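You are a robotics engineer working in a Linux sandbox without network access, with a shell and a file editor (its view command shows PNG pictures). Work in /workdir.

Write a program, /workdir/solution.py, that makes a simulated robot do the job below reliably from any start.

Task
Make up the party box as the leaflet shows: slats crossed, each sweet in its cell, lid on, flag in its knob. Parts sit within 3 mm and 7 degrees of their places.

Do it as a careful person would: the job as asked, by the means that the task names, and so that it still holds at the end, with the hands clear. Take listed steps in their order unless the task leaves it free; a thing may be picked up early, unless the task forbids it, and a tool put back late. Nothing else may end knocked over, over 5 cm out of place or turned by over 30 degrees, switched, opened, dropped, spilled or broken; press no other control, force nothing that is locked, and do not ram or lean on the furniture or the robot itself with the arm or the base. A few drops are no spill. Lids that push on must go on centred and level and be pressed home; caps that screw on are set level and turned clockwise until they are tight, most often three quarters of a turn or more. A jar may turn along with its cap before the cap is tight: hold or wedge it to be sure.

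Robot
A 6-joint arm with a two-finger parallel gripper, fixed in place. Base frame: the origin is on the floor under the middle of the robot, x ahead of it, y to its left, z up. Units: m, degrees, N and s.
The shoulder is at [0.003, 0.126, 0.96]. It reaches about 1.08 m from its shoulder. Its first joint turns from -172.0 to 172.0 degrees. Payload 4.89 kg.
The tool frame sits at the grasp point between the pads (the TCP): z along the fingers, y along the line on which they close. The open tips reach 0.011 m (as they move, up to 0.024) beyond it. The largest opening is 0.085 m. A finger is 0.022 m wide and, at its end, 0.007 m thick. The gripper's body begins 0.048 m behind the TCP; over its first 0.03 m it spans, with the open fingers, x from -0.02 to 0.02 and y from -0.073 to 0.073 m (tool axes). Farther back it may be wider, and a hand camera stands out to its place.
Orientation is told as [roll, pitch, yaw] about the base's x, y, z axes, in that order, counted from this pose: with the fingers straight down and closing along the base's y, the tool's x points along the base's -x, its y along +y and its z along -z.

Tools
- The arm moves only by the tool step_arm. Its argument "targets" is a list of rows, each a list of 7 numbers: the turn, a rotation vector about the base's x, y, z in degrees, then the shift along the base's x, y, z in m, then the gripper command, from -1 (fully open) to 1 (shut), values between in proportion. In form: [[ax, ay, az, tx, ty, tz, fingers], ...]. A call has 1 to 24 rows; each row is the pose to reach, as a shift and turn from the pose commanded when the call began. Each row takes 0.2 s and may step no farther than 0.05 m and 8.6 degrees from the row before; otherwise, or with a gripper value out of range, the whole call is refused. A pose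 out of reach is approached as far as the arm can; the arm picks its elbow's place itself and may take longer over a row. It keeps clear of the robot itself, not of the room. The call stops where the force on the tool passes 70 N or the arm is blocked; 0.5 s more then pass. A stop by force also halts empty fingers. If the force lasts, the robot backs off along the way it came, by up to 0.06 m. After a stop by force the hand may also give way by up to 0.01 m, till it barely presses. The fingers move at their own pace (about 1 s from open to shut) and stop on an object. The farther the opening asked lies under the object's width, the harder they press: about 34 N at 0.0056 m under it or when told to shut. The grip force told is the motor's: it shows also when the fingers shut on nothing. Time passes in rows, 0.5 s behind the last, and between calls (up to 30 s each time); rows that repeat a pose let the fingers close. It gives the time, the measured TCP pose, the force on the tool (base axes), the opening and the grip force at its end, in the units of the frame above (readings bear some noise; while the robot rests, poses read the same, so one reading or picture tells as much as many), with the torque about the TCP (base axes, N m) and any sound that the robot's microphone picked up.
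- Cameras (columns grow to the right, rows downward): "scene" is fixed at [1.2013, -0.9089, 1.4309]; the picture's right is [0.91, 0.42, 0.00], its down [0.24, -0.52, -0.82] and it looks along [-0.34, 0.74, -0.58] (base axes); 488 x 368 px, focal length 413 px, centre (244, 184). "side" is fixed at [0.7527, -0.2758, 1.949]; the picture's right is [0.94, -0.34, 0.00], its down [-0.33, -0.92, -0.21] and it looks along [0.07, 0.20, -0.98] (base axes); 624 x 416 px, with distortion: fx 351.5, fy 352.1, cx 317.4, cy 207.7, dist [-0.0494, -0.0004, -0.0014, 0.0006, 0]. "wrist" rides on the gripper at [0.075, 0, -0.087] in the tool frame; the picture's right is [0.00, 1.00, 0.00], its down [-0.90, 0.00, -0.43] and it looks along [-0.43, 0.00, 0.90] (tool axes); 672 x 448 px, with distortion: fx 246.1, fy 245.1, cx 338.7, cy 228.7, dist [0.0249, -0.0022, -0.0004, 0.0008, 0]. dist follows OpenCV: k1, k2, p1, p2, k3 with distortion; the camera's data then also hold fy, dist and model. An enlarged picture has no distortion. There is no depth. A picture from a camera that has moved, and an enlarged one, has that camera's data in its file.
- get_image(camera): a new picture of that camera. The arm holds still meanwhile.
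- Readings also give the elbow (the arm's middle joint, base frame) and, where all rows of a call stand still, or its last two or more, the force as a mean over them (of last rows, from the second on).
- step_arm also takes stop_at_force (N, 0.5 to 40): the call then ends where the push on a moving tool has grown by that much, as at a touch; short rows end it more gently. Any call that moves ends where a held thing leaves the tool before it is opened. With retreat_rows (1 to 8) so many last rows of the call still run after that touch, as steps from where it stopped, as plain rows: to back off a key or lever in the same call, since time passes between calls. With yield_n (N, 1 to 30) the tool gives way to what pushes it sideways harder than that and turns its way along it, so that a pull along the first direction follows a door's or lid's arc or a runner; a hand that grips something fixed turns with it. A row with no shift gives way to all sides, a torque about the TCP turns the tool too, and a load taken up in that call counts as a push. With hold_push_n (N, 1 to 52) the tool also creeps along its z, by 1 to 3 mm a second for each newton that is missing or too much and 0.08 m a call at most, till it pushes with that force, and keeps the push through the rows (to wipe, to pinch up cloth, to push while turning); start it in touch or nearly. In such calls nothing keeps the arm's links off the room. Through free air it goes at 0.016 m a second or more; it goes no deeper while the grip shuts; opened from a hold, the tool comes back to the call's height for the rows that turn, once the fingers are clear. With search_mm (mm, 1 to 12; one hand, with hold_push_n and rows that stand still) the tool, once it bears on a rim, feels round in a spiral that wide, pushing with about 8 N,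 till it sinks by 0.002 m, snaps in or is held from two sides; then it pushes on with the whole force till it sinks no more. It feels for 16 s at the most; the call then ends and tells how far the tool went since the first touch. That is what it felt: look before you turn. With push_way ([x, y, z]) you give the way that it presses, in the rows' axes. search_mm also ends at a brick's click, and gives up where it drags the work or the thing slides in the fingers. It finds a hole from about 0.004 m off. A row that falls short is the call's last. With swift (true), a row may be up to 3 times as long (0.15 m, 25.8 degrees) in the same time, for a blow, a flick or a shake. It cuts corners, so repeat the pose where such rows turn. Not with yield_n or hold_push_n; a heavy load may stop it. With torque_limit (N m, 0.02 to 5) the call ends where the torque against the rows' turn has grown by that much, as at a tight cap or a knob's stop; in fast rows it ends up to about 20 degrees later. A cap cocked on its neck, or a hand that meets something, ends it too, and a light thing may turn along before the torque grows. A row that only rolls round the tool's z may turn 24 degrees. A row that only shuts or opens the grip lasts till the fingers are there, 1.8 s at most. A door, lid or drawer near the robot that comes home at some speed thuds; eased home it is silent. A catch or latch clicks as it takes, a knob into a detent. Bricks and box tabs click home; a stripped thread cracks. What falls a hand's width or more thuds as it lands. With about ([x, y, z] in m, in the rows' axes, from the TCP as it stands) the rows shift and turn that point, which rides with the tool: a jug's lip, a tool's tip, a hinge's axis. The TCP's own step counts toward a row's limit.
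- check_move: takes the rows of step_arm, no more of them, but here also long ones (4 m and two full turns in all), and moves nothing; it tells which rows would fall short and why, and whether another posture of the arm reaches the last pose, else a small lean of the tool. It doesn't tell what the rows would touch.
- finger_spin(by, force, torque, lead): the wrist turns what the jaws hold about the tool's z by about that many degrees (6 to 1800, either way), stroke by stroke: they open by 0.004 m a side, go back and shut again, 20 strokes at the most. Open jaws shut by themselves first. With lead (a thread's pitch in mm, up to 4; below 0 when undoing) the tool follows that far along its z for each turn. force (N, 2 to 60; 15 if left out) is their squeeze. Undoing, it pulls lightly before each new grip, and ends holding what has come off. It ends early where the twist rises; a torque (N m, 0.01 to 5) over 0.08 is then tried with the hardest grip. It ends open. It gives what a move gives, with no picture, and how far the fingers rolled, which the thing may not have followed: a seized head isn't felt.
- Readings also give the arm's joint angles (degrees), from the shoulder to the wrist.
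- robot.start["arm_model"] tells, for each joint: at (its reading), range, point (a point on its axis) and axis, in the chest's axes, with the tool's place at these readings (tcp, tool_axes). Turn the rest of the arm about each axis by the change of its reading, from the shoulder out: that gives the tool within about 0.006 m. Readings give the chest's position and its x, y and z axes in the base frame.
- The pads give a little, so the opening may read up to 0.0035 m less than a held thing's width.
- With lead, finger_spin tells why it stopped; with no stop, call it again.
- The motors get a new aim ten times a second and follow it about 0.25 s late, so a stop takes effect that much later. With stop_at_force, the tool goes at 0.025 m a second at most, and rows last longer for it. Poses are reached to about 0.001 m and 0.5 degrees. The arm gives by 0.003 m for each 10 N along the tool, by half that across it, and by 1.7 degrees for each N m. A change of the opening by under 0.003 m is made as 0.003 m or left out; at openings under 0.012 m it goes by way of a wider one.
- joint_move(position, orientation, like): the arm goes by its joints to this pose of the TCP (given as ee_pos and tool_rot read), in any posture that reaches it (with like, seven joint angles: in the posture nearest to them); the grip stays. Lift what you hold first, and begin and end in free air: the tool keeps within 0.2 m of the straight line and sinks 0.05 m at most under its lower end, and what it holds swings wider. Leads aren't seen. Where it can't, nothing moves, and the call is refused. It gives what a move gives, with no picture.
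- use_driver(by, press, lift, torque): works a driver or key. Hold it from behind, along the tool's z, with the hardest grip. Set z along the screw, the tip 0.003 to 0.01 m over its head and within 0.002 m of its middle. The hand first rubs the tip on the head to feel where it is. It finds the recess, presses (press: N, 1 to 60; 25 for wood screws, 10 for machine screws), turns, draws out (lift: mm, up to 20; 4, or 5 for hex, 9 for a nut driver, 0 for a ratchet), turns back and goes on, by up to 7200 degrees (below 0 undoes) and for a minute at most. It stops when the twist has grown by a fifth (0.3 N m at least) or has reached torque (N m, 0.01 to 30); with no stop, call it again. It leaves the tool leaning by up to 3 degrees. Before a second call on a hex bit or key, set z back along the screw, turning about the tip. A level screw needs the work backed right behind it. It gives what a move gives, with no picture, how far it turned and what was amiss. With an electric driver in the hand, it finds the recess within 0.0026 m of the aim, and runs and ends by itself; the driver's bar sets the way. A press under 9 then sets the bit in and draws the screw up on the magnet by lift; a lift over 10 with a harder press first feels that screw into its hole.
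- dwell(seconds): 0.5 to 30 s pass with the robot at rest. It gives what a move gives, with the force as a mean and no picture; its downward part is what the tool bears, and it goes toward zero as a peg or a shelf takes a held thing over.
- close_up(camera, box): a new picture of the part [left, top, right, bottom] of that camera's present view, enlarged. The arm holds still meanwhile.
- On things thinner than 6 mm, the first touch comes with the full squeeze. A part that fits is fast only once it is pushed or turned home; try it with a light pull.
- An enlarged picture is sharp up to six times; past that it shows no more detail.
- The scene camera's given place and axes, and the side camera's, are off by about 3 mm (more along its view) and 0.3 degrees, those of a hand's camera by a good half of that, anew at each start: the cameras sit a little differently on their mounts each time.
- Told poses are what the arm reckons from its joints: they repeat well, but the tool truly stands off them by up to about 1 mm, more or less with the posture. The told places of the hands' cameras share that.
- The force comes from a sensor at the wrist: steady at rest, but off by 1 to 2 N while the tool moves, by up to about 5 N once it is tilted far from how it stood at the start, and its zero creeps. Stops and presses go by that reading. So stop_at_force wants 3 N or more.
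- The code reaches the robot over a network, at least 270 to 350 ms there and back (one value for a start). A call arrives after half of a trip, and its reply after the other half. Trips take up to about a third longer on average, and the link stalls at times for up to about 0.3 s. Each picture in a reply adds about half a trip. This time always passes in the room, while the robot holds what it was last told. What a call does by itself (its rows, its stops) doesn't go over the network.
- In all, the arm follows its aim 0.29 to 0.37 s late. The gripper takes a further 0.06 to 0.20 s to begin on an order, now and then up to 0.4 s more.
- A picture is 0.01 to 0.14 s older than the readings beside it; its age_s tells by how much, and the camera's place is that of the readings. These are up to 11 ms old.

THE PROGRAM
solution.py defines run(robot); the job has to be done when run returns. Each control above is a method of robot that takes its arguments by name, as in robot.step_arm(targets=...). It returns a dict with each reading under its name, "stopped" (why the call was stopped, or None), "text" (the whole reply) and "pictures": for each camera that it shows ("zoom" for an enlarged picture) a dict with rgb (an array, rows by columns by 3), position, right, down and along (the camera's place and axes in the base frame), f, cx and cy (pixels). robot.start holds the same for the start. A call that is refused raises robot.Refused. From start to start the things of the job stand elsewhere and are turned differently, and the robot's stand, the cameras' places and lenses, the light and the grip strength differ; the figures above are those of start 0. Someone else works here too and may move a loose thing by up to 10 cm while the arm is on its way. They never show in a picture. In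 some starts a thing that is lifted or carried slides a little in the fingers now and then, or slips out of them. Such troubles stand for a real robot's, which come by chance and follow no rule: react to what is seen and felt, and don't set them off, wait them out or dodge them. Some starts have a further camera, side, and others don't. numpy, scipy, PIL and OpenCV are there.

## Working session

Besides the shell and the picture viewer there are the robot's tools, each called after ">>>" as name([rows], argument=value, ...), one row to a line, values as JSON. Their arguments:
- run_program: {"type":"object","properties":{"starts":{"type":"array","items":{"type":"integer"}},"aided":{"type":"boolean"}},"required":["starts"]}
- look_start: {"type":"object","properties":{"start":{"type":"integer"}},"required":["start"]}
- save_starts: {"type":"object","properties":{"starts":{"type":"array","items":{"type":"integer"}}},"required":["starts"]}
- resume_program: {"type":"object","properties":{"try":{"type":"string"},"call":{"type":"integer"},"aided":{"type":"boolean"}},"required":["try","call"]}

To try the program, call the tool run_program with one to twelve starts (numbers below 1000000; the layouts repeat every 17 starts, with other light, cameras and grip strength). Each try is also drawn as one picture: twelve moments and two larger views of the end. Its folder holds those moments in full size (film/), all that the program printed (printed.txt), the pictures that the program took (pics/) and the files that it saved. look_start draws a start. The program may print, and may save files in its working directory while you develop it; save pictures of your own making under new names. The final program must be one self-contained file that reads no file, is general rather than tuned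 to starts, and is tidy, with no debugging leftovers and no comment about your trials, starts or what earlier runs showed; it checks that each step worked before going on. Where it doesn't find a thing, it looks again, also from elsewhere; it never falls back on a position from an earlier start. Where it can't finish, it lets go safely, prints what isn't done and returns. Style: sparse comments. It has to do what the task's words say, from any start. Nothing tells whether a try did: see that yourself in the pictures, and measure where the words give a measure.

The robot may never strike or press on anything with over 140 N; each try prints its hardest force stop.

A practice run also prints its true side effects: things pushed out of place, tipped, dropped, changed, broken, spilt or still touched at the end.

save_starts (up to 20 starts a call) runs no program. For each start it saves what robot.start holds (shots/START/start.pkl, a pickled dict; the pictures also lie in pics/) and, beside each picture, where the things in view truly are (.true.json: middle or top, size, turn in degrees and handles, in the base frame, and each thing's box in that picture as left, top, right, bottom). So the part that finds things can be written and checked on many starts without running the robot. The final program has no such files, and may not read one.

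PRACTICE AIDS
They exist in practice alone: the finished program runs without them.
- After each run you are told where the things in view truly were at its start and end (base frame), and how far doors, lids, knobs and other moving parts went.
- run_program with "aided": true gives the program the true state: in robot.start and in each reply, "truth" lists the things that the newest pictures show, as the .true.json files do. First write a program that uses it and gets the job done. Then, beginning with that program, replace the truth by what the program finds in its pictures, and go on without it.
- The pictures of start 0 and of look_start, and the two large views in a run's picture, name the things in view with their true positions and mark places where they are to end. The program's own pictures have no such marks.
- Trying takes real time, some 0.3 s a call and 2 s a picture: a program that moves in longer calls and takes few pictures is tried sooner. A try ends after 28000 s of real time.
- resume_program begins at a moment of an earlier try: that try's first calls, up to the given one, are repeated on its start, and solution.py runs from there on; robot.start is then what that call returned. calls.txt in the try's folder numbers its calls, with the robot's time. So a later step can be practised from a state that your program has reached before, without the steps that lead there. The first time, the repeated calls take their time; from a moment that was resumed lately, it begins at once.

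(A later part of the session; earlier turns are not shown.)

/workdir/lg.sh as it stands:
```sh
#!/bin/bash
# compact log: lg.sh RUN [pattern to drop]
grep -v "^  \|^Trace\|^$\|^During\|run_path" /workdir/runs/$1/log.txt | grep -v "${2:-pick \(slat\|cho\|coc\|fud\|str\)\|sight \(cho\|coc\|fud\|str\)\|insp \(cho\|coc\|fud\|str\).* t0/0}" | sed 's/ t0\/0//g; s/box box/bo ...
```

>>> run_program(starts=[3,10,0,12], aided=true)

```text
start 3: the program ran to its end; ended at 580 s after 196 calls; force stops 0; side effects: none; picture: runs/021_start3/film.png
truly, at the start (base frame, m): divider slat middle [0.76, 0.165, 0.764], turned 180.0 degrees; divider slat middle [0.76, 0.205, 0.764], turned 180.0 degrees; divider slat middle [0.76, 0.245, 0.764], turned 180.0 degrees; divider slat middle [0.76, 0.285, 0.764], turned 180.0 degrees; chocolate sweet middle [0.76, -0.262, 0.769], turned -98.0 degrees; chocolate sweet middle [0.749, 0.349, 0.757], turned 173.0 degrees; chocolate sweet middle [0.68, 0.025, 0.769], turned 90.0 degrees; chocolate sweet middle [0.891, 0.018, 0.769], turned -48.0 degrees; coconut sweet middle [0.97, 0.053, 0.757], turned 156.0 degrees; coconut sweet middle [0.75, 0.025, 0.769], turned 90.0 degrees; peanut fudge middle [0.82, 0.025, 0.768], turned 90.0 degrees; peanut fudge middle [0.647, 0.107, 0.768], turned 126.0 degrees; strawberry sweet middle [0.75, 0.095, 0.769], turned 90.0 degrees; window lid middle [0.834, -0.464, 0.785], turned 64.0 degrees; little flag middle [0.71, -0.293, 0.794], turned 90.0 degrees; sweets leaflet middle [0.51, -0.13, 0.873], turned 90.0 degrees
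truly, at the end (base frame, m): divider slat middle [0.797, -0.13, 0.77], turned -90.0 degrees; divider slat middle [0.854, -0.13, 0.77], turned -90.0 degrees; divider slat middle [0.826, -0.102, 0.77], turned 180.0 degrees; divider slat middle [0.766, 0.263, 0.758], turned -180.0 degrees; chocolate sweet middle [0.76, -0.262, 0.769], turned -98.0 degrees; chocolate sweet middle [0.749, 0.349, 0.757], turned 173.0 degrees; chocolate sweet middle [0.68, 0.025, 0.769], turned 90.0 degrees; chocolate sweet middle [0.891, 0.018, 0.769], turned -48.0 degrees; coconut sweet middle [0.97, 0.053, 0.757], turned 156.0 degrees; coconut sweet middle [0.75, 0.025, 0.769], turned 90.0 degrees; peanut fudge middle [0.82, 0.025, 0.768], turned 90.0 degrees; peanut fudge middle [0.647, 0.107, 0.768], turned 126.0 degrees; strawberry sweet middle [0.75, 0.095, 0.769], turned 90.0 degrees; window lid middle [0.834, -0.464, 0.785], turned 64.0 degrees; little flag middle [0.71, -0.293, 0.794], turned 90.0 degrees; sweets box middle [0.825, -0.13, 0.768], turned 90.0 degrees
Starting over from what is there: it slipped out of the fingers
Starting over from what is there: not everything is in sight
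Starting over from what is there: it slipped out of the fingers
Starting over from what is there: not everything is in sight
Starting over from what is there: no slat in sight

start 10: the program ran to its end; ended at 1369 s after 548 calls; force stops 0; side effects: none; picture: runs/021_start10/film.png
truly, at the start (base frame, m): divider slat middle [0.71, 0.115, 0.764], turned -180.0 degrees; divider slat middle [0.71, 0.155, 0.764], turned -180.0 degrees; divider slat middle [0.71, 0.195, 0.764], turned -180.0 degrees; divider slat middle [0.71, 0.235, 0.764], turned -180.0 degrees; chocolate sweet middle [0.918, -0.167, 0.757], turned -135.0 degrees; chocolate sweet middle [0.588, -0.09, 0.769], turned 1.0 degrees; chocolate sweet middle [0.63, -0.025, 0.769], turned 90.0 degrees; chocolate sweet middle [0.84, -0.43, 0.769], turned -66.0 degrees; coconut sweet middle [0.918, -0.009, 0.757], turned 50.0 degrees; coconut sweet middle [0.616, 0.029, 0.769], turned 6.0 degrees; peanut fudge middle [0.723, -0.037, 0.768], turned 121.0 degrees; peanut fudge middle [0.698, 0.074, 0.768], turned -67.0 degrees; strawberry sweet middle [0.742, 0.288, 0.757], turned 59.0 degrees; window lid middle [0.654, -0.542, 0.785], turned 39.0 degrees; little flag middle [0.66, -0.342, 0.794], turned 90.0 degrees; sweets leaflet middle [0.459, -0.18, 0.873], turned 90.0 degrees
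truly, at the end (base frame, m): divider slat middle [0.806, -0.18, 0.77], turned 90.0 degrees; divider slat middle [0.75, -0.181, 0.77], turned -90.0 degrees; divider slat middle [0.778, -0.208, 0.77], turned -180.0 degrees; divider slat middle [0.778, -0.151, 0.77], turned -180.0 degrees; chocolate sweet middle [0.834, -0.236, 0.775], turned -136.0 degrees; chocolate sweet middle [0.834, -0.124, 0.775], turned -6.0 degrees; chocolate sweet middle [0.723, -0.237, 0.775], turned 83.0 degrees; chocolate sweet middle [0.723, -0.125, 0.775], turned -64.0 degrees; coconut sweet middle [0.722, -0.181, 0.775], turned 49.0 degrees; coconut sweet middle [0.834, -0.18, 0.775], turned -78.0 degrees; peanut fudge middle [0.778, -0.237, 0.774], turned 108.0 degrees; peanut fudge middle [0.778, -0.124, 0.774], turned -78.0 degrees; strawberry sweet middle [0.778, -0.181, 0.775], turned 71.0 degrees; window lid middle [0.778, -0.18, 0.791], turned 0.0 degrees; little flag middle [0.808, -0.183, 0.805], turned 38.0 degrees; sweets box middle [0.778, -0.18, 0.768], turned 90.0 degrees
Starting over from what is there: it slipped out of the fingers
Starting over from what is there: the box has moved
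Starting over from what is there: it slipped out of the fingers
Starting over from what is there: the flag does not go in
Starting over from what is there: it slipped out of the fingers

start 0: the program ran to its end; ended at 1294 s after 525 calls; force stops 0; side effects: sweets morango0 broken; picture: runs/021_start0/film.png
truly, at the start (base frame, m): divider slat middle [0.76, 0.165, 0.764], turned 180.0 degrees; divider slat middle [0.76, 0.205, 0.764], turned 180.0 degrees; divider slat middle [0.76, 0.245, 0.764], turned 180.0 degrees; divider slat middle [0.76, 0.285, 0.764], turned 180.0 degrees; chocolate sweet middle [0.996, -0.081, 0.756], turned -71.0 degrees; chocolate sweet middle [0.668, -0.059, 0.769], turned 89.0 degrees; chocolate sweet middle [0.833, 0.082, 0.769], turned -92.0 degrees; chocolate sweet middle [0.889, -0.318, 0.769], turned -67.0 degrees; coconut sweet middle [0.905, 0.088, 0.769], turned -165.0 degrees; coconut sweet middle [0.682, 0.006, 0.769], turned -168.0 degrees; peanut fudge middle [0.754, 0.017, 0.768], turned 59.0 degrees; peanut fudge middle [0.641, 0.125, 0.768], turned -5.0 degrees; strawberry sweet middle [0.767, 0.08, 0.769], turned -91.0 degrees; window lid middle [0.764, -0.491, 0.785], turned 87.0 degrees; little flag middle [0.71, -0.293, 0.794], turned 90.0 degrees; yellow t-shirt middle [0.512, 0.246, 0.772], its own corners (two of the hem, then the upper outer ends) [[0.591, 0.25, 0.741], [0.519, 0.242, 0.741], [0.463, 0.344, 0.741], [0.567, 0.169, 0.741]], the middle of its top edge [0.428, 0.269, 0.745], 20% lying open
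truly, at the end (base frame, m): divider slat middle [0.799, -0.131, 0.77], turned 90.0 degrees; divider slat middle [0.856, -0.131, 0.77], turned -90.0 degrees; divider slat middle [0.826, -0.103, 0.77], turned -180.0 degrees; divider slat middle [0.826, -0.159, 0.77], turned -180.0 degrees; chocolate sweet middle [0.771, -0.188, 0.775], turned 133.0 degrees; chocolate sweet middle [0.77, -0.075, 0.775], turned 57.0 degrees; chocolate sweet middle [0.882, -0.074, 0.775], turned -57.0 degrees; chocolate sweet middle [0.883, -0.186, 0.775], turned -86.0 degrees; coconut sweet middle [0.882, -0.132, 0.775], turned 142.0 degrees; coconut sweet middle [0.77, -0.131, 0.775], turned -177.0 degrees; peanut fudge middle [0.826, -0.075, 0.774], turned 56.0 degrees; peanut fudge middle [0.826, -0.186, 0.774], turned -12.0 degrees; strawberry sweet middle [0.826, -0.131, 0.775], turned -123.0 degrees; window lid middle [0.825, -0.131, 0.791], turned 90.0 degrees; little flag middle [0.827, -0.129, 0.849], turned 89.0 degrees; sweets box middle [0.826, -0.131, 0.768], turned 90.0 degrees
Starting over from what is there: the flag does not go in
Starting over from what is there: the flag has moved
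Starting over from what is there: the flag does not go in
The party box is made up.

start 12: the program ran to its end; ended at 1289 s after 505 calls; force stops 0; side effects: none; picture: runs/021_start12/film.png
truly, at the start (base frame, m): divider slat middle [0.86, 0.165, 0.764], turned -180.0 degrees; divider slat middle [0.86, 0.205, 0.764], turned -180.0 degrees; divider slat middle [0.86, 0.245, 0.764], turned -180.0 degrees; divider slat middle [0.86, 0.285, 0.764], turned -180.0 degrees; chocolate sweet middle [1.072, -0.046, 0.757], turned 99.0 degrees; chocolate sweet middle [0.908, 0.125, 0.769], turned 101.0 degrees; chocolate sweet middle [0.78, -0.045, 0.769], turned 29.0 degrees; chocolate sweet middle [1.002, -0.422, 0.769], turned -39.0 degrees; coconut sweet middle [1.094, 0.044, 0.757], turned 166.0 degrees; coconut sweet middle [0.864, 0.024, 0.769], turned 125.0 degrees; peanut fudge middle [0.92, 0.025, 0.768], turned 90.0 degrees; peanut fudge middle [0.748, 0.102, 0.768], turned -143.0 degrees; strawberry sweet middle [0.85, 0.095, 0.769], turned 90.0 degrees; window lid middle [0.85, -0.45, 0.785], turned 90.0 degrees; little flag middle [0.81, -0.292, 0.794], turned 90.0 degrees; sweets leaflet middle [0.61, -0.13, 0.873], turned 90.0 degrees
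truly, at the end (base frame, m): divider slat middle [0.9, -0.128, 0.77], turned -90.0 degrees; divider slat middle [0.956, -0.129, 0.77], turned -90.0 degrees; divider slat middle [0.928, -0.157, 0.77], turned 180.0 degrees; divider slat middle [0.929, -0.1, 0.77], turned 180.0 degrees; chocolate sweet middle [0.986, -0.185, 0.775], turned 88.0 degrees; chocolate sweet middle [0.872, -0.184, 0.775], turned 110.0 degrees; chocolate sweet middle [0.872, -0.073, 0.775], turned 55.0 degrees; chocolate sweet middle [0.984, -0.073, 0.775], turned -33.0 degrees; coconut sweet middle [0.984, -0.129, 0.775], turned -16.0 degrees; coconut sweet middle [0.871, -0.129, 0.775], turned 122.0 degrees; peanut fudge middle [0.929, -0.072, 0.774], turned 129.0 degrees; peanut fudge middle [0.929, -0.185, 0.774], turned 168.0 degrees; strawberry sweet middle [0.928, -0.128, 0.775], turned 115.0 degrees; window lid middle [0.851, -0.45, 0.785], turned 90.0 degrees; little flag middle [0.81, -0.294, 0.794], turned 90.0 degrees; sweets leaflet middle [0.573, -0.622, 0.873], turned 90.0 degrees
Starting over from what is there: the leaflet is not where it was
Starting over from what is there: the chocolate is not where it was
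Starting over from what is there: the box has moved
Starting over from what is there: the box has moved
Starting over from what is there: the box has moved
```

```bash
cd /workdir; ./lg.sh 021_start0 | grep -v "slat\|lower -*0\.\|survey" | tail -n +3; grep -A8 "== straw" runs/021_start{0,10,12}/log.txt | grep "pick\|lower" | cut -c1-120
```

```text
[120] == chocolate [0.833 0.082 0.77 ] T0 -> 4 [ 0.882 -0.074  0.797] yaw 55,90 c1.7 t=317
[139]  box e0.3,0.6,0.2 y0.2 m0.84 choco e0.1,0.1,0.6 m0.72 off4:-0.0,0.3,0.9 TRUE 0.0,1.0,0.5
[144] == chocolate [ 0.668 -0.059  0.769] T0 -> 6 [ 0.77  -0.075  0.797] yaw 115,90 c1.7 t=370
[163]  box e0.0,-0.4,-0.0 y0.0 m0.84 choco e0.1,0.2,0.3 m0.70 off6:0.1,-0.4,0.8 TRUE 0.0,-1.0,0.5
[168] == chocolate [ 0.889 -0.318  0.769] T0 -> 5 [ 0.882 -0.186  0.797] yaw 20,0 c1.9 t=424
[187]  box e-1.0,-1.1,0.5 y0.1 m0.84 choco e-0.4,0.3,0.7 m0.73 off5:0.4,1.3,0.7 TRUE 0.0,0.0,0.5
[192]  insp choco e-0.5,0.1,1.3 t108/108 m0.68 
[192] == chocolate [ 0.996 -0.081  0.757] T108 -> None [0.755 0.251 0.77 ] yaw -2,-82 tilt 12,12 c3.0 t=504
[207]  insp choco e0.3,0.3,0.4 t114/108 m0.79 
[207] == chocolate [0.755 0.25  0.769] T114 -> None [0.775 0.271 0.774] yaw 94,100 tilt 32,-64 c10.1 t=568
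[215]  lower -1.8 [-1.6, -0.4, 0.1]
[222] == chocolate [0.775 0.274 0.769] T0 -> 7 [ 0.77  -0.187  0.797] yaw -90,-90 c1.5 t=610
[241]  box e-0.7,-1.5,-0.4 y0.2 m0.84 choco e-0.3,0.4,-0.2 m0.76 off7:0.2,0.1,0.6 TRUE 0.0,-2.0,0.5
[246] == coconut [0.905 0.088 0.77 ] T0 -> 8 [ 0.882 -0.131  0.797] yaw 55,0 c1.8 t=663
[265]  box e-0.6,0.1,0.2 y0.1 m0.84 cocon e0.6,0.9,-0.6 m0.58 off8:0.2,-0.3,-0.3 TRUE -1.0,-1.0,0.5
[270] == coconut [0.682 0.006 0.769] T0 -> 9 [ 0.77  -0.131  0.797] yaw 10,0 c0.9 t=720
[289]  box e-0.6,0.0,0.1 y-0.0 m0.84 cocon e0.0,0.8,-0.8 m0.55 off9:-0.4,0.8,-0.4 TRUE -1.0,0.0,0.5
[294] == strawberry [0.767 0.08  0.769] T0 -> 10 [ 0.826 -0.131  0.797] yaw 35,-0 c0.9 t=774
[313]  box e-1.4,-0.0,-0.1 y-0.0 m0.84 straw e-0.3,-0.1,-0.0 m0.61 off10:0.1,-0.1,0.6 TRUE -1.0,0.0,0.5
[318] == fudge [0.641 0.125 0.769] T0 -> 12 [ 0.826 -0.187  0.797] yaw 95,90 c0.8 t=829
[337]  box e0.2,-0.1,-0.1 y0.2 m0.84 fudge e-0.6,-0.3,1.2 m0.67 off12:-0.9,0.8,0.8 TRUE 0.0,1.0,-0.5
[342] == fudge [0.754 0.017 0.769] T0 -> 11 [ 0.826 -0.075  0.797] yaw 95,90 c0.8 t=883
[361]  box e0.2,0.6,-0.3 y0.1 m0.84 fudge e-0.0,-0.7,1.4 m0.68 off11:-0.2,-1.3,1.2 TRUE 0.0,0.0,-0.5
[371]  insp lid e-0.2,-0.3,0.5 y0.2 m0.71 
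[371] == lid [ 0.764 -0.491  0.752] T0 -> 13 [ 0.826 -0.131  0.758] yaw -138,-135 c-3.2 t=950
[377]  pick lid e-0.2,-0.3,0.5 y0.2 m0.71 w 0.0236 20.0
[379]  sight lid e-0.6,-0.6,0.1 y-0.4 t1/0 m0.74 d [-0.3 -0.2  0.5] -0.7 box e0.4,0.2,0.9 y-0.0 m0.84
[381]  lower -1.0 [-1.2, 0.4, 4.8]
[388]  box e0.1,0.2,0.9 y-0.1 m0.84 lid e0.1,0.2,0.2 y-0.1 m0.75 off13:0.0,-0.0,-0.6 TRUE 0.0,0.0,0.0
[393]  insp flag e0.1,0.1,0.4 y-0.5 t8/7 m0.72 
[393] == flag [ 0.71  -0.288  0.752] T8 -> 14 [ 0.826 -0.131  0.807] yaw -91,-90 tilt -8,0 c0.4 t=1003
[399]  pick flag e0.1,0.1,0.4 y-0.5 t8/7 m0.72 w 0.0043 30.5
[401]  sight flag e-0.4,1.9,-0.5 y0.2 t0/1 m0.52 d [ 1.7 -0.  -0.1] 0.3 lid e-0.0,0.3,0.2 y-0.1 m0.59
[403]  lower 15.3 [-0.1, -0.1, -0.1]
[406]  sight flag e-0.4,1.2,0.5 y-0.0 t0/2 m0.48 d [ 0.5  0.  -0.3] 0.3 lid e-0.4,-0.5,0.2 y-0.1 m0.61
[408]  lower 16.8 [0.7, 0.6, 0.6]
[411]  sight flag e-0.4,2.5,0.9 y-0.1 t0/2 m0.50 d [ 0.6 -0.  -0.3] 0.3 lid e-0.4,-0.4,0.2 y-0.1 m0.62
[413]  lower 16.3 [0.4, 0.0, 0.3]
[416]  sight flag e-0.4,2.5,1.5 y0.2 t7/6 m0.43 d [ 0.   0.  -0.6] -0.5 box m0.84
[417]  lower 13.0 [0.7, -0.6, 0.7]
[419] SETBACK in carry_out the flag does not go in []
[435]  box e0.3,-1.2,1.0 y0.0 m0.84 lid e0.3,-0.2,0.5 y0.0 m0.74 off13:0.0,-0.0,-0.5 TRUE 0.0,-1.0,0.0
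[440]  insp flag e0.0,-2.3,0.5 y-0.2 t11/7 m0.54 
[440] == flag [ 0.709 -0.297  0.753] T11 -> 14 [ 0.826 -0.132  0.807] yaw -91,-90 tilt 11,0 c0.0 t=1109
[446]  pick flag e0.0,-2.3,0.5 y-0.2 t11/7 m0.54 w 0.0043 30.5
[448]  sight flag e-0.1,0.7,1.1 y0.1 t1/5 m0.46 d [ 3.1 -0.  -1.2] 1.1 lid e-0.2,-0.6,0.5 y0.0 m0.60
[450]  lower 14.9 [-0.2, -0.8, -0.4]
[453]  sight flag e0.3,2.8,2.7 y0.1 t1/4 m0.48 d [ 2.8 -0.  -1.6] 1.1 lid e-0.4,-0.5,0.4 y0.0 m0.60
[455]  lower 1.8 [-0.2, -0.7, 0.8]
[462]  box e-0.8,-1.1,1.0 y0.0 m0.84 flag e-0.5,-1.4,0.3 y0.5 t3/5 m0.60 off14:-0.5,-5.2,-0.6 TRUE 1.0,-4.0,0.0
[462] == flag [ 0.825 -0.137  0.807] T3 -> 14 [ 0.825 -0.132  0.807] yaw 89,90 tilt -1,0 c0.2 t=1153
[464] SETBACK in pick the flag has moved ['flag e-0.5,-1.4,0.3 y0.5 t3/5 m0.60']
[481]  box e-0.6,-1.1,0.8 y0.0 m0.84 lid e-0.6,-0.1,0.8 y0.0 m0.60 S13 flag e-0.5,-0.9,-0.7 y0.3 t4/5 m0.59 off14:-1.2,-2.3,-1.4 TRUE 1.0,-4.0,0.0
[481] == flag [ 0.824 -0.134  0.806] T4 -> 14 [ 0.825 -0.132  0.807] yaw 89,90 tilt 2,0 c0.1 t=1198
[487]  pick flag e-0.5,-0.9,-0.7 y0.3 t4/5 m0.59 w 0.0043 30.7
[489]  sight flag e0.2,-1.9,-0.2 y0.2 t1/2 m0.58 d [ 1.4 -0.  -0.8] 0.7 lid e-0.2,0.1,0.8 y-0.0 m0.61
[491]  lower 17.2 [-0.2, -0.6, 1.2]
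[494]  sight flag e-0.4,-2.3,-0.0 y-0.3 t0/3 m0.56 d [ 0.3  0.  -0.2] 0.2 lid e-0.0,-0.1,0.7 y0.0 m0.62
[496]  lower 17.4 [0.2, -0.6, 1.3]
[499]  sight flag e-0.2,-2.3,0.1 y0.2 t0/3 m0.56 d [ 0.1  0.  -0.1] 0.1 lid e-0.1,-0.1,0.7 y-0.0 m0.63
[501]  lower 17.5 [0.1, -0.7, 1.4]
[504]  sight flag e-0.5,-2.0,-0.6 y0.1 t4/6 m0.56 d [-0.1  0.   0.1] -0.0 box e-0.6,-1.1,0.8 y0.0 m0.84
[505]  lower 1.3 [-0.5, -0.4, 0.4]
[507] SETBACK in carry_out the flag does not go in []
[524]  box e-1.2,0.0,0.2 y0.0 m0.84 lid e-0.2,0.0,0.3 y0.0 m0.62 off13:0.0,-0.0,0.1 TRUE -1.0,0.0,0.0 flag e-0.0,-1.2,-1.0 y0.2 t5/4 m0.66 off14:-1.0,-1.3,-1.0 TRUE 1.0,2.0,0.0
[525] END [0, 1, 2, 3, 4, 5, 6, 7, 8, 9, 10, 11, 12, 13, 14] t 1294.0 cpu 138
runs/021_start0/log.txt-[300]  pick straw e-0.1,-0.4,0.2 t0/0 m0.71 w 0.0317 9.7
runs/021_start0/log.txt-[304]  lower -0.2 [0.0, -0.7, 0.2]
runs/021_start0/log.txt-[324]  pick fudge e-0.1,-0.2,1.4 t0/0 m0.67 w 0.0347 25.7
runs/021_start10/log.txt-[311]  pick straw e0.5,-0.0,0.7 t0/0 m0.71 w 0.0336 12.2
runs/021_start10/log.txt-[315]  lower 0.4 [-0.4, 0.2, -1.2]
runs/021_start10/log.txt-[335]  pick fudge e0.3,-0.3,1.8 t0/0 m0.64 w 0.0351 19.2
runs/021_start12/log.txt-[356]  pick straw e0.4,-0.2,1.4 t0/0 m0.88 w 0.0334 12.3
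runs/021_start12/log.txt-[360]  lower 0.7 [-1.0, -0.2, 0.3]
runs/021_start12/log.txt-[380]  pick fudge e0.4,-0.2,1.6 t0/0 m0.68 w 0.0353 18.0
```

```bash
cd /workdir && ./lg.sh 021_start10 | grep -v "lower -*0\.\|survey" | awk -F'[][]' '$2>370 || /SETB|STOP|FORCE/' ; echo; ./lg.sh 021_start12 | grep -v "lower -*0\.\|slat e" | awk -F'[][]' '$2>150 && (/SETB|STOP|FORCE|leaf|lid|None|centre/ || $2>430)'
```

```text
[60] STOP stopped in row 5: the held thing left the tool; the commande
[60] SETBACK in pick it slipped out of the fingers ['slat e0.1,-0.0,0.7 y0.0 m0.90']
[372]  box e0.4,-1.0,0.4 y0.2 m0.87 fudge e0.4,-0.0,1.8 m0.67 off12:-0.2,-0.1,0.9 TRUE 0.0,-1.0,-0.5
[377]  box e0.6,-0.8,1.1 y0.1 m0.87 slat e0.7,-0.8,0.6 y0.1 t180/180 m0.71 S3 slat e0.6,-1.8,0.6 y0.1 t180/180 m0.70 S2 slat e0.6,-0.8,0.6 y0.1 m0.65 S0 slat e0.6,0.1,0.6 y0.1 m0.76 S1 choco
[382]  insp lid e-0.0,-0.5,1.0 y-0.1 m0.71 
[382] == lid [ 0.654 -0.543  0.753] T0 -> 13 [ 0.779 -0.181  0.759] yaw 24,-15 c-3.0 t=938
[388]  pick lid e-0.0,-0.5,1.0 y-0.1 m0.71 w 0.024 20.1
[390] SETBACK in sight the box has moved []
[392]  sight lid e0.3,-1.1,-0.6 y-0.1 m0.72 d [-0.3 -0.  -0.1] 0.0 box m0.87
[412]  box e0.7,-0.7,1.1 y0.2 m0.87 slat e0.6,-1.7,0.6 y0.2 t180/180 m0.68 S2 slat e0.8,-0.7,0.6 y0.2 t180/180 m0.74 S3 slat e0.7,0.2,0.6 y0.2 m0.76 S1 slat e0.7,-0.6,0.6 y0.2 m0.68 S0 choco
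[417]  insp lid e-0.7,-0.4,1.0 y-0.1 m0.72 
[417] == lid [ 0.654 -0.542  0.753] T0 -> 13 [ 0.779 -0.181  0.759] yaw -126,-165 c-3.1 t=1047
[423]  pick lid e-0.7,-0.4,1.0 y-0.1 m0.72 w 0.024 20.4
[425]  sight lid e0.3,0.3,-0.4 y-0.2 t1/1 m0.70 d [ 0.4 -0.1  0.6] -0.6 box e0.7,-0.7,1.1 y0.2 m0.87
[427]  lower -1.1 [-1.9, 1.1, 3.9]
[434]  box e0.3,-0.9,1.1 y0.4 m0.87 lid e0.3,-0.9,0.3 y0.4 m0.76 off13:0.0,-0.0,-0.8 TRUE 0.0,0.0,0.0
[439]  insp flag e2.5,-0.7,0.3 y-0.5 t8/7 m0.82 
[439] == flag [ 0.665 -0.34   0.752] T8 -> 14 [ 0.778 -0.181  0.808] yaw -91,-90 tilt -7,0 c0.5 t=1100
[445] STOP stopped in row 6: the held thing left the tool; the commande
[445] SETBACK in pick it slipped out of the fingers ['flag e2.5,-0.7,0.3 y-0.5 t8/7 m0.82']
[461]  box e0.5,-0.7,1.0 y0.4 m0.87 lid e0.5,-0.7,0.0 y0.5 m0.77 off13:-0.0,0.0,-0.9 TRUE 0.0,0.0,0.0
[466]  insp flag e0.0,-0.5,1.3 y-0.1 t103/103 m0.86 
[471]  insp leafl e1.2,6.3,0.6 y0.5 m0.42 
[471] == leaflet [ 0.46  -0.174  0.741] T0 -> None [ 0.399 -0.67   0.744] yaw -90,-90 c1.0 t=1181
[477]  pick leafl e1.2,6.3,0.6 y0.5 m0.42 w 0.0027 30.0
[479]  lower -1.6 [-0.3, 1.2, -3.9]
[486]  insp leafl e1.2,-5.7,0.7 y0.5 m0.52 
[491]  insp flag e-0.3,-0.2,1.5 y-0.1 t104/103 m0.85 
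[491] == flag [ 0.662 -0.342  0.775] T104 -> 14 [ 0.778 -0.181  0.807] yaw -115,0 tilt -24,80 c12.3 t=1232
[497]  pick flag e-0.3,-0.2,1.5 y-0.1 t104/103 m0.85 w 0.0381 19.2
[500]  sight flag e-3.8,-0.6,-0.1 y-0.5 t0/5 m0.72 d [ 0.  -0.3  0. ] -0.1 lid e-0.2,-1.1,-0.0 y0.4 m0.60
[502]  lower 17.4 [1.0, 4.4, -0.6]
[505]  sight flag e-4.7,-0.3,-0.4 y-0.6 t0/5 m0.74 d [-0.1 -0.1 -0. ] -0.1 lid e0.6,-0.8,-0.0 y0.4 m0.58
[507]  lower 17.4 [1.0, 4.9, -1.1]
[510]  sight flag e-4.6,-1.0,-0.4 y-0.5 t0/4 m0.74 d [0.  0.1 0. ] -0.1 lid e0.2,-0.8,-0.1 y0.2 m0.60
[512]  lower 17.3 [0.9, 4.8, -1.0]
[516]  sight flag e-0.3,-1.3,0.5 y0.3 t104/100 m0.81 d [-2.1  0.5  3.5] -0.3 box m0.87
[517]  lower -1.0 [1.2, 1.4, -0.3]
[519] SETBACK in carry_out the flag does not go in []
[536]  box e0.5,-0.6,1.4 y0.6 m0.87 lid e0.5,-0.6,0.2 y0.6 m0.75 off13:-0.0,0.0,-1.2 TRUE 0.0,0.0,0.0
[541]  insp flag e-0.1,0.2,1.1 y-0.5 t103/103 m0.85 
[541] == flag [ 0.663 -0.341  0.774] T103 -> 14 [ 0.778 -0.181  0.808] yaw -115,1 tilt -23,80 c12.3 t=1350
[547]  pick flag e-0.1,0.2,1.1 y-0.5 t103/103 m0.85 w 0.0381 18.9
[548] STOP stopped in row 20: the held thing left the tool; the command
[548] SETBACK in travel it slipped out of the fingers []
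[548] Traceback (most recent call last):
[548] END [0, 1, 2, 3, 4, 5, 6, 7, 8, 9, 10, 11, 12, 13] t 1368.3 cpu 124

[171]  insp leafl e2.7,1.8,0.6 y0.0 m0.42 
[171] == leaflet [ 0.613 -0.128  0.741] T0 -> None [ 0.577 -0.621  0.744] yaw 90,90 c0.3 t=421
[176]  pick leafl e2.7,1.8,0.6 y0.0 m0.42 w 0.0027 19.7
[185] SETBACK in inspect the leaflet is not where it was ['leafl e3.6,8.2,0.7 y3.2 m0.38']
[198] survey 17 leaf 0.55 | box 0.90 | lid 0.64 | flag 0.61 T9 | slat 0.81 | slat 0.79 | slat 0.73 | slat 0.70 | choc 0.79 | choc 0.74 | choc 0.68 | choc 0.60 | coco 0.73 | coco 0.68 T114 | 
[229] SETBACK in inspect the chocolate is not where it was ['choco e12.8,-65.6,0.8 m0.00']
[242] survey 17 leaf 0.44 | box 0.90 | lid 0.64 | flag 0.70 | slat 0.79 | slat 0.76 | slat 0.74 | slat 0.72 | choc 0.75 | choc 0.74 | choc 0.72 | choc 0.60 | coco 0.76 | coco 0.71 T109 | str
[297] == coconut [1.094 0.044 0.758] T108 -> None [ 0.755 -0.131  0.771] yaw -23,-63 tilt 36,36 c7.3 t=764
[312] == coconut [ 0.754 -0.13   0.769] T111 -> None [ 0.755 -0.191  0.773] yaw 94,100 tilt 36,-64 c10.2 t=802
[425]  insp lid e0.2,-0.8,1.2 y0.1 m0.59 
[425] == lid [ 0.85  -0.451  0.753] T0 -> 13 [ 0.929 -0.129  0.759] yaw 75,75 tilt -8,-8 c-2.3 t=1060
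[431]  pick lid e0.2,-0.8,1.2 y0.1 m0.59 w 0.0239 18.5
[433] SETBACK in sight the box has moved []
[435]  sight lid e0.1,-0.9,0.8 y0.1 m0.66 d [-0.2  0.1 -0.2] 0.1 box m0.90
[450] survey 17 leaf 0.47 | box 0.90 | lid 0.62 | flag 0.70 T8 | slat 0.74 | slat 0.73 | slat 0.73 | slat 0.70 | choc 0.78 | choc 0.75 | choc 0.75 | choc 0.73 | coco 0.68 | coco 0.64 | stra 
[458]  insp lid e-0.1,-1.0,1.1 y0.2 m0.57 
[458] == lid [ 0.85  -0.451  0.753] T0 -> 13 [ 0.929 -0.129  0.759] yaw 105,105 tilt -8,-8 c-2.5 t=1161
[464]  pick lid e-0.1,-1.0,1.1 y0.2 m0.57 w 0.0239 18.7
[466] SETBACK in sight the box has moved []
[468]  sight lid e-0.0,-0.7,0.4 y0.3 m0.70 d [-0.2  0.1 -0.1] -0.0 box m0.90
[484] survey 17 leaf 0.52 | box 0.90 | lid 0.63 | flag 0.63 | slat 0.72 | slat 0.69 | slat 0.68 | slat 0.65 | choc 0.77 | choc 0.75 | choc 0.74 | choc 0.74 | coco 0.62 | coco 0.57 | stra 0.7
[492]  insp lid e0.1,-0.6,1.0 y0.2 m0.59 
[492] == lid [ 0.85  -0.451  0.753] T0 -> 13 [ 0.929 -0.129  0.759] yaw 90,90 tilt -8,-8 c-2.4 t=1260
[498]  pick lid e0.1,-0.6,1.0 y0.2 m0.59 w 0.0228 18.7
[500] SETBACK in sight the box has moved []
[502]  sight lid e-0.2,-0.9,0.5 y-0.3 m0.67 d [-0.3  0.1 -0.2] -0.0 box m0.90
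[505] Traceback (most recent call last):
[505] END [0, 1, 2, 3, 4, 5, 6, 7, 8, 9, 10, 11, 12] t 1288.8 cpu 164
```

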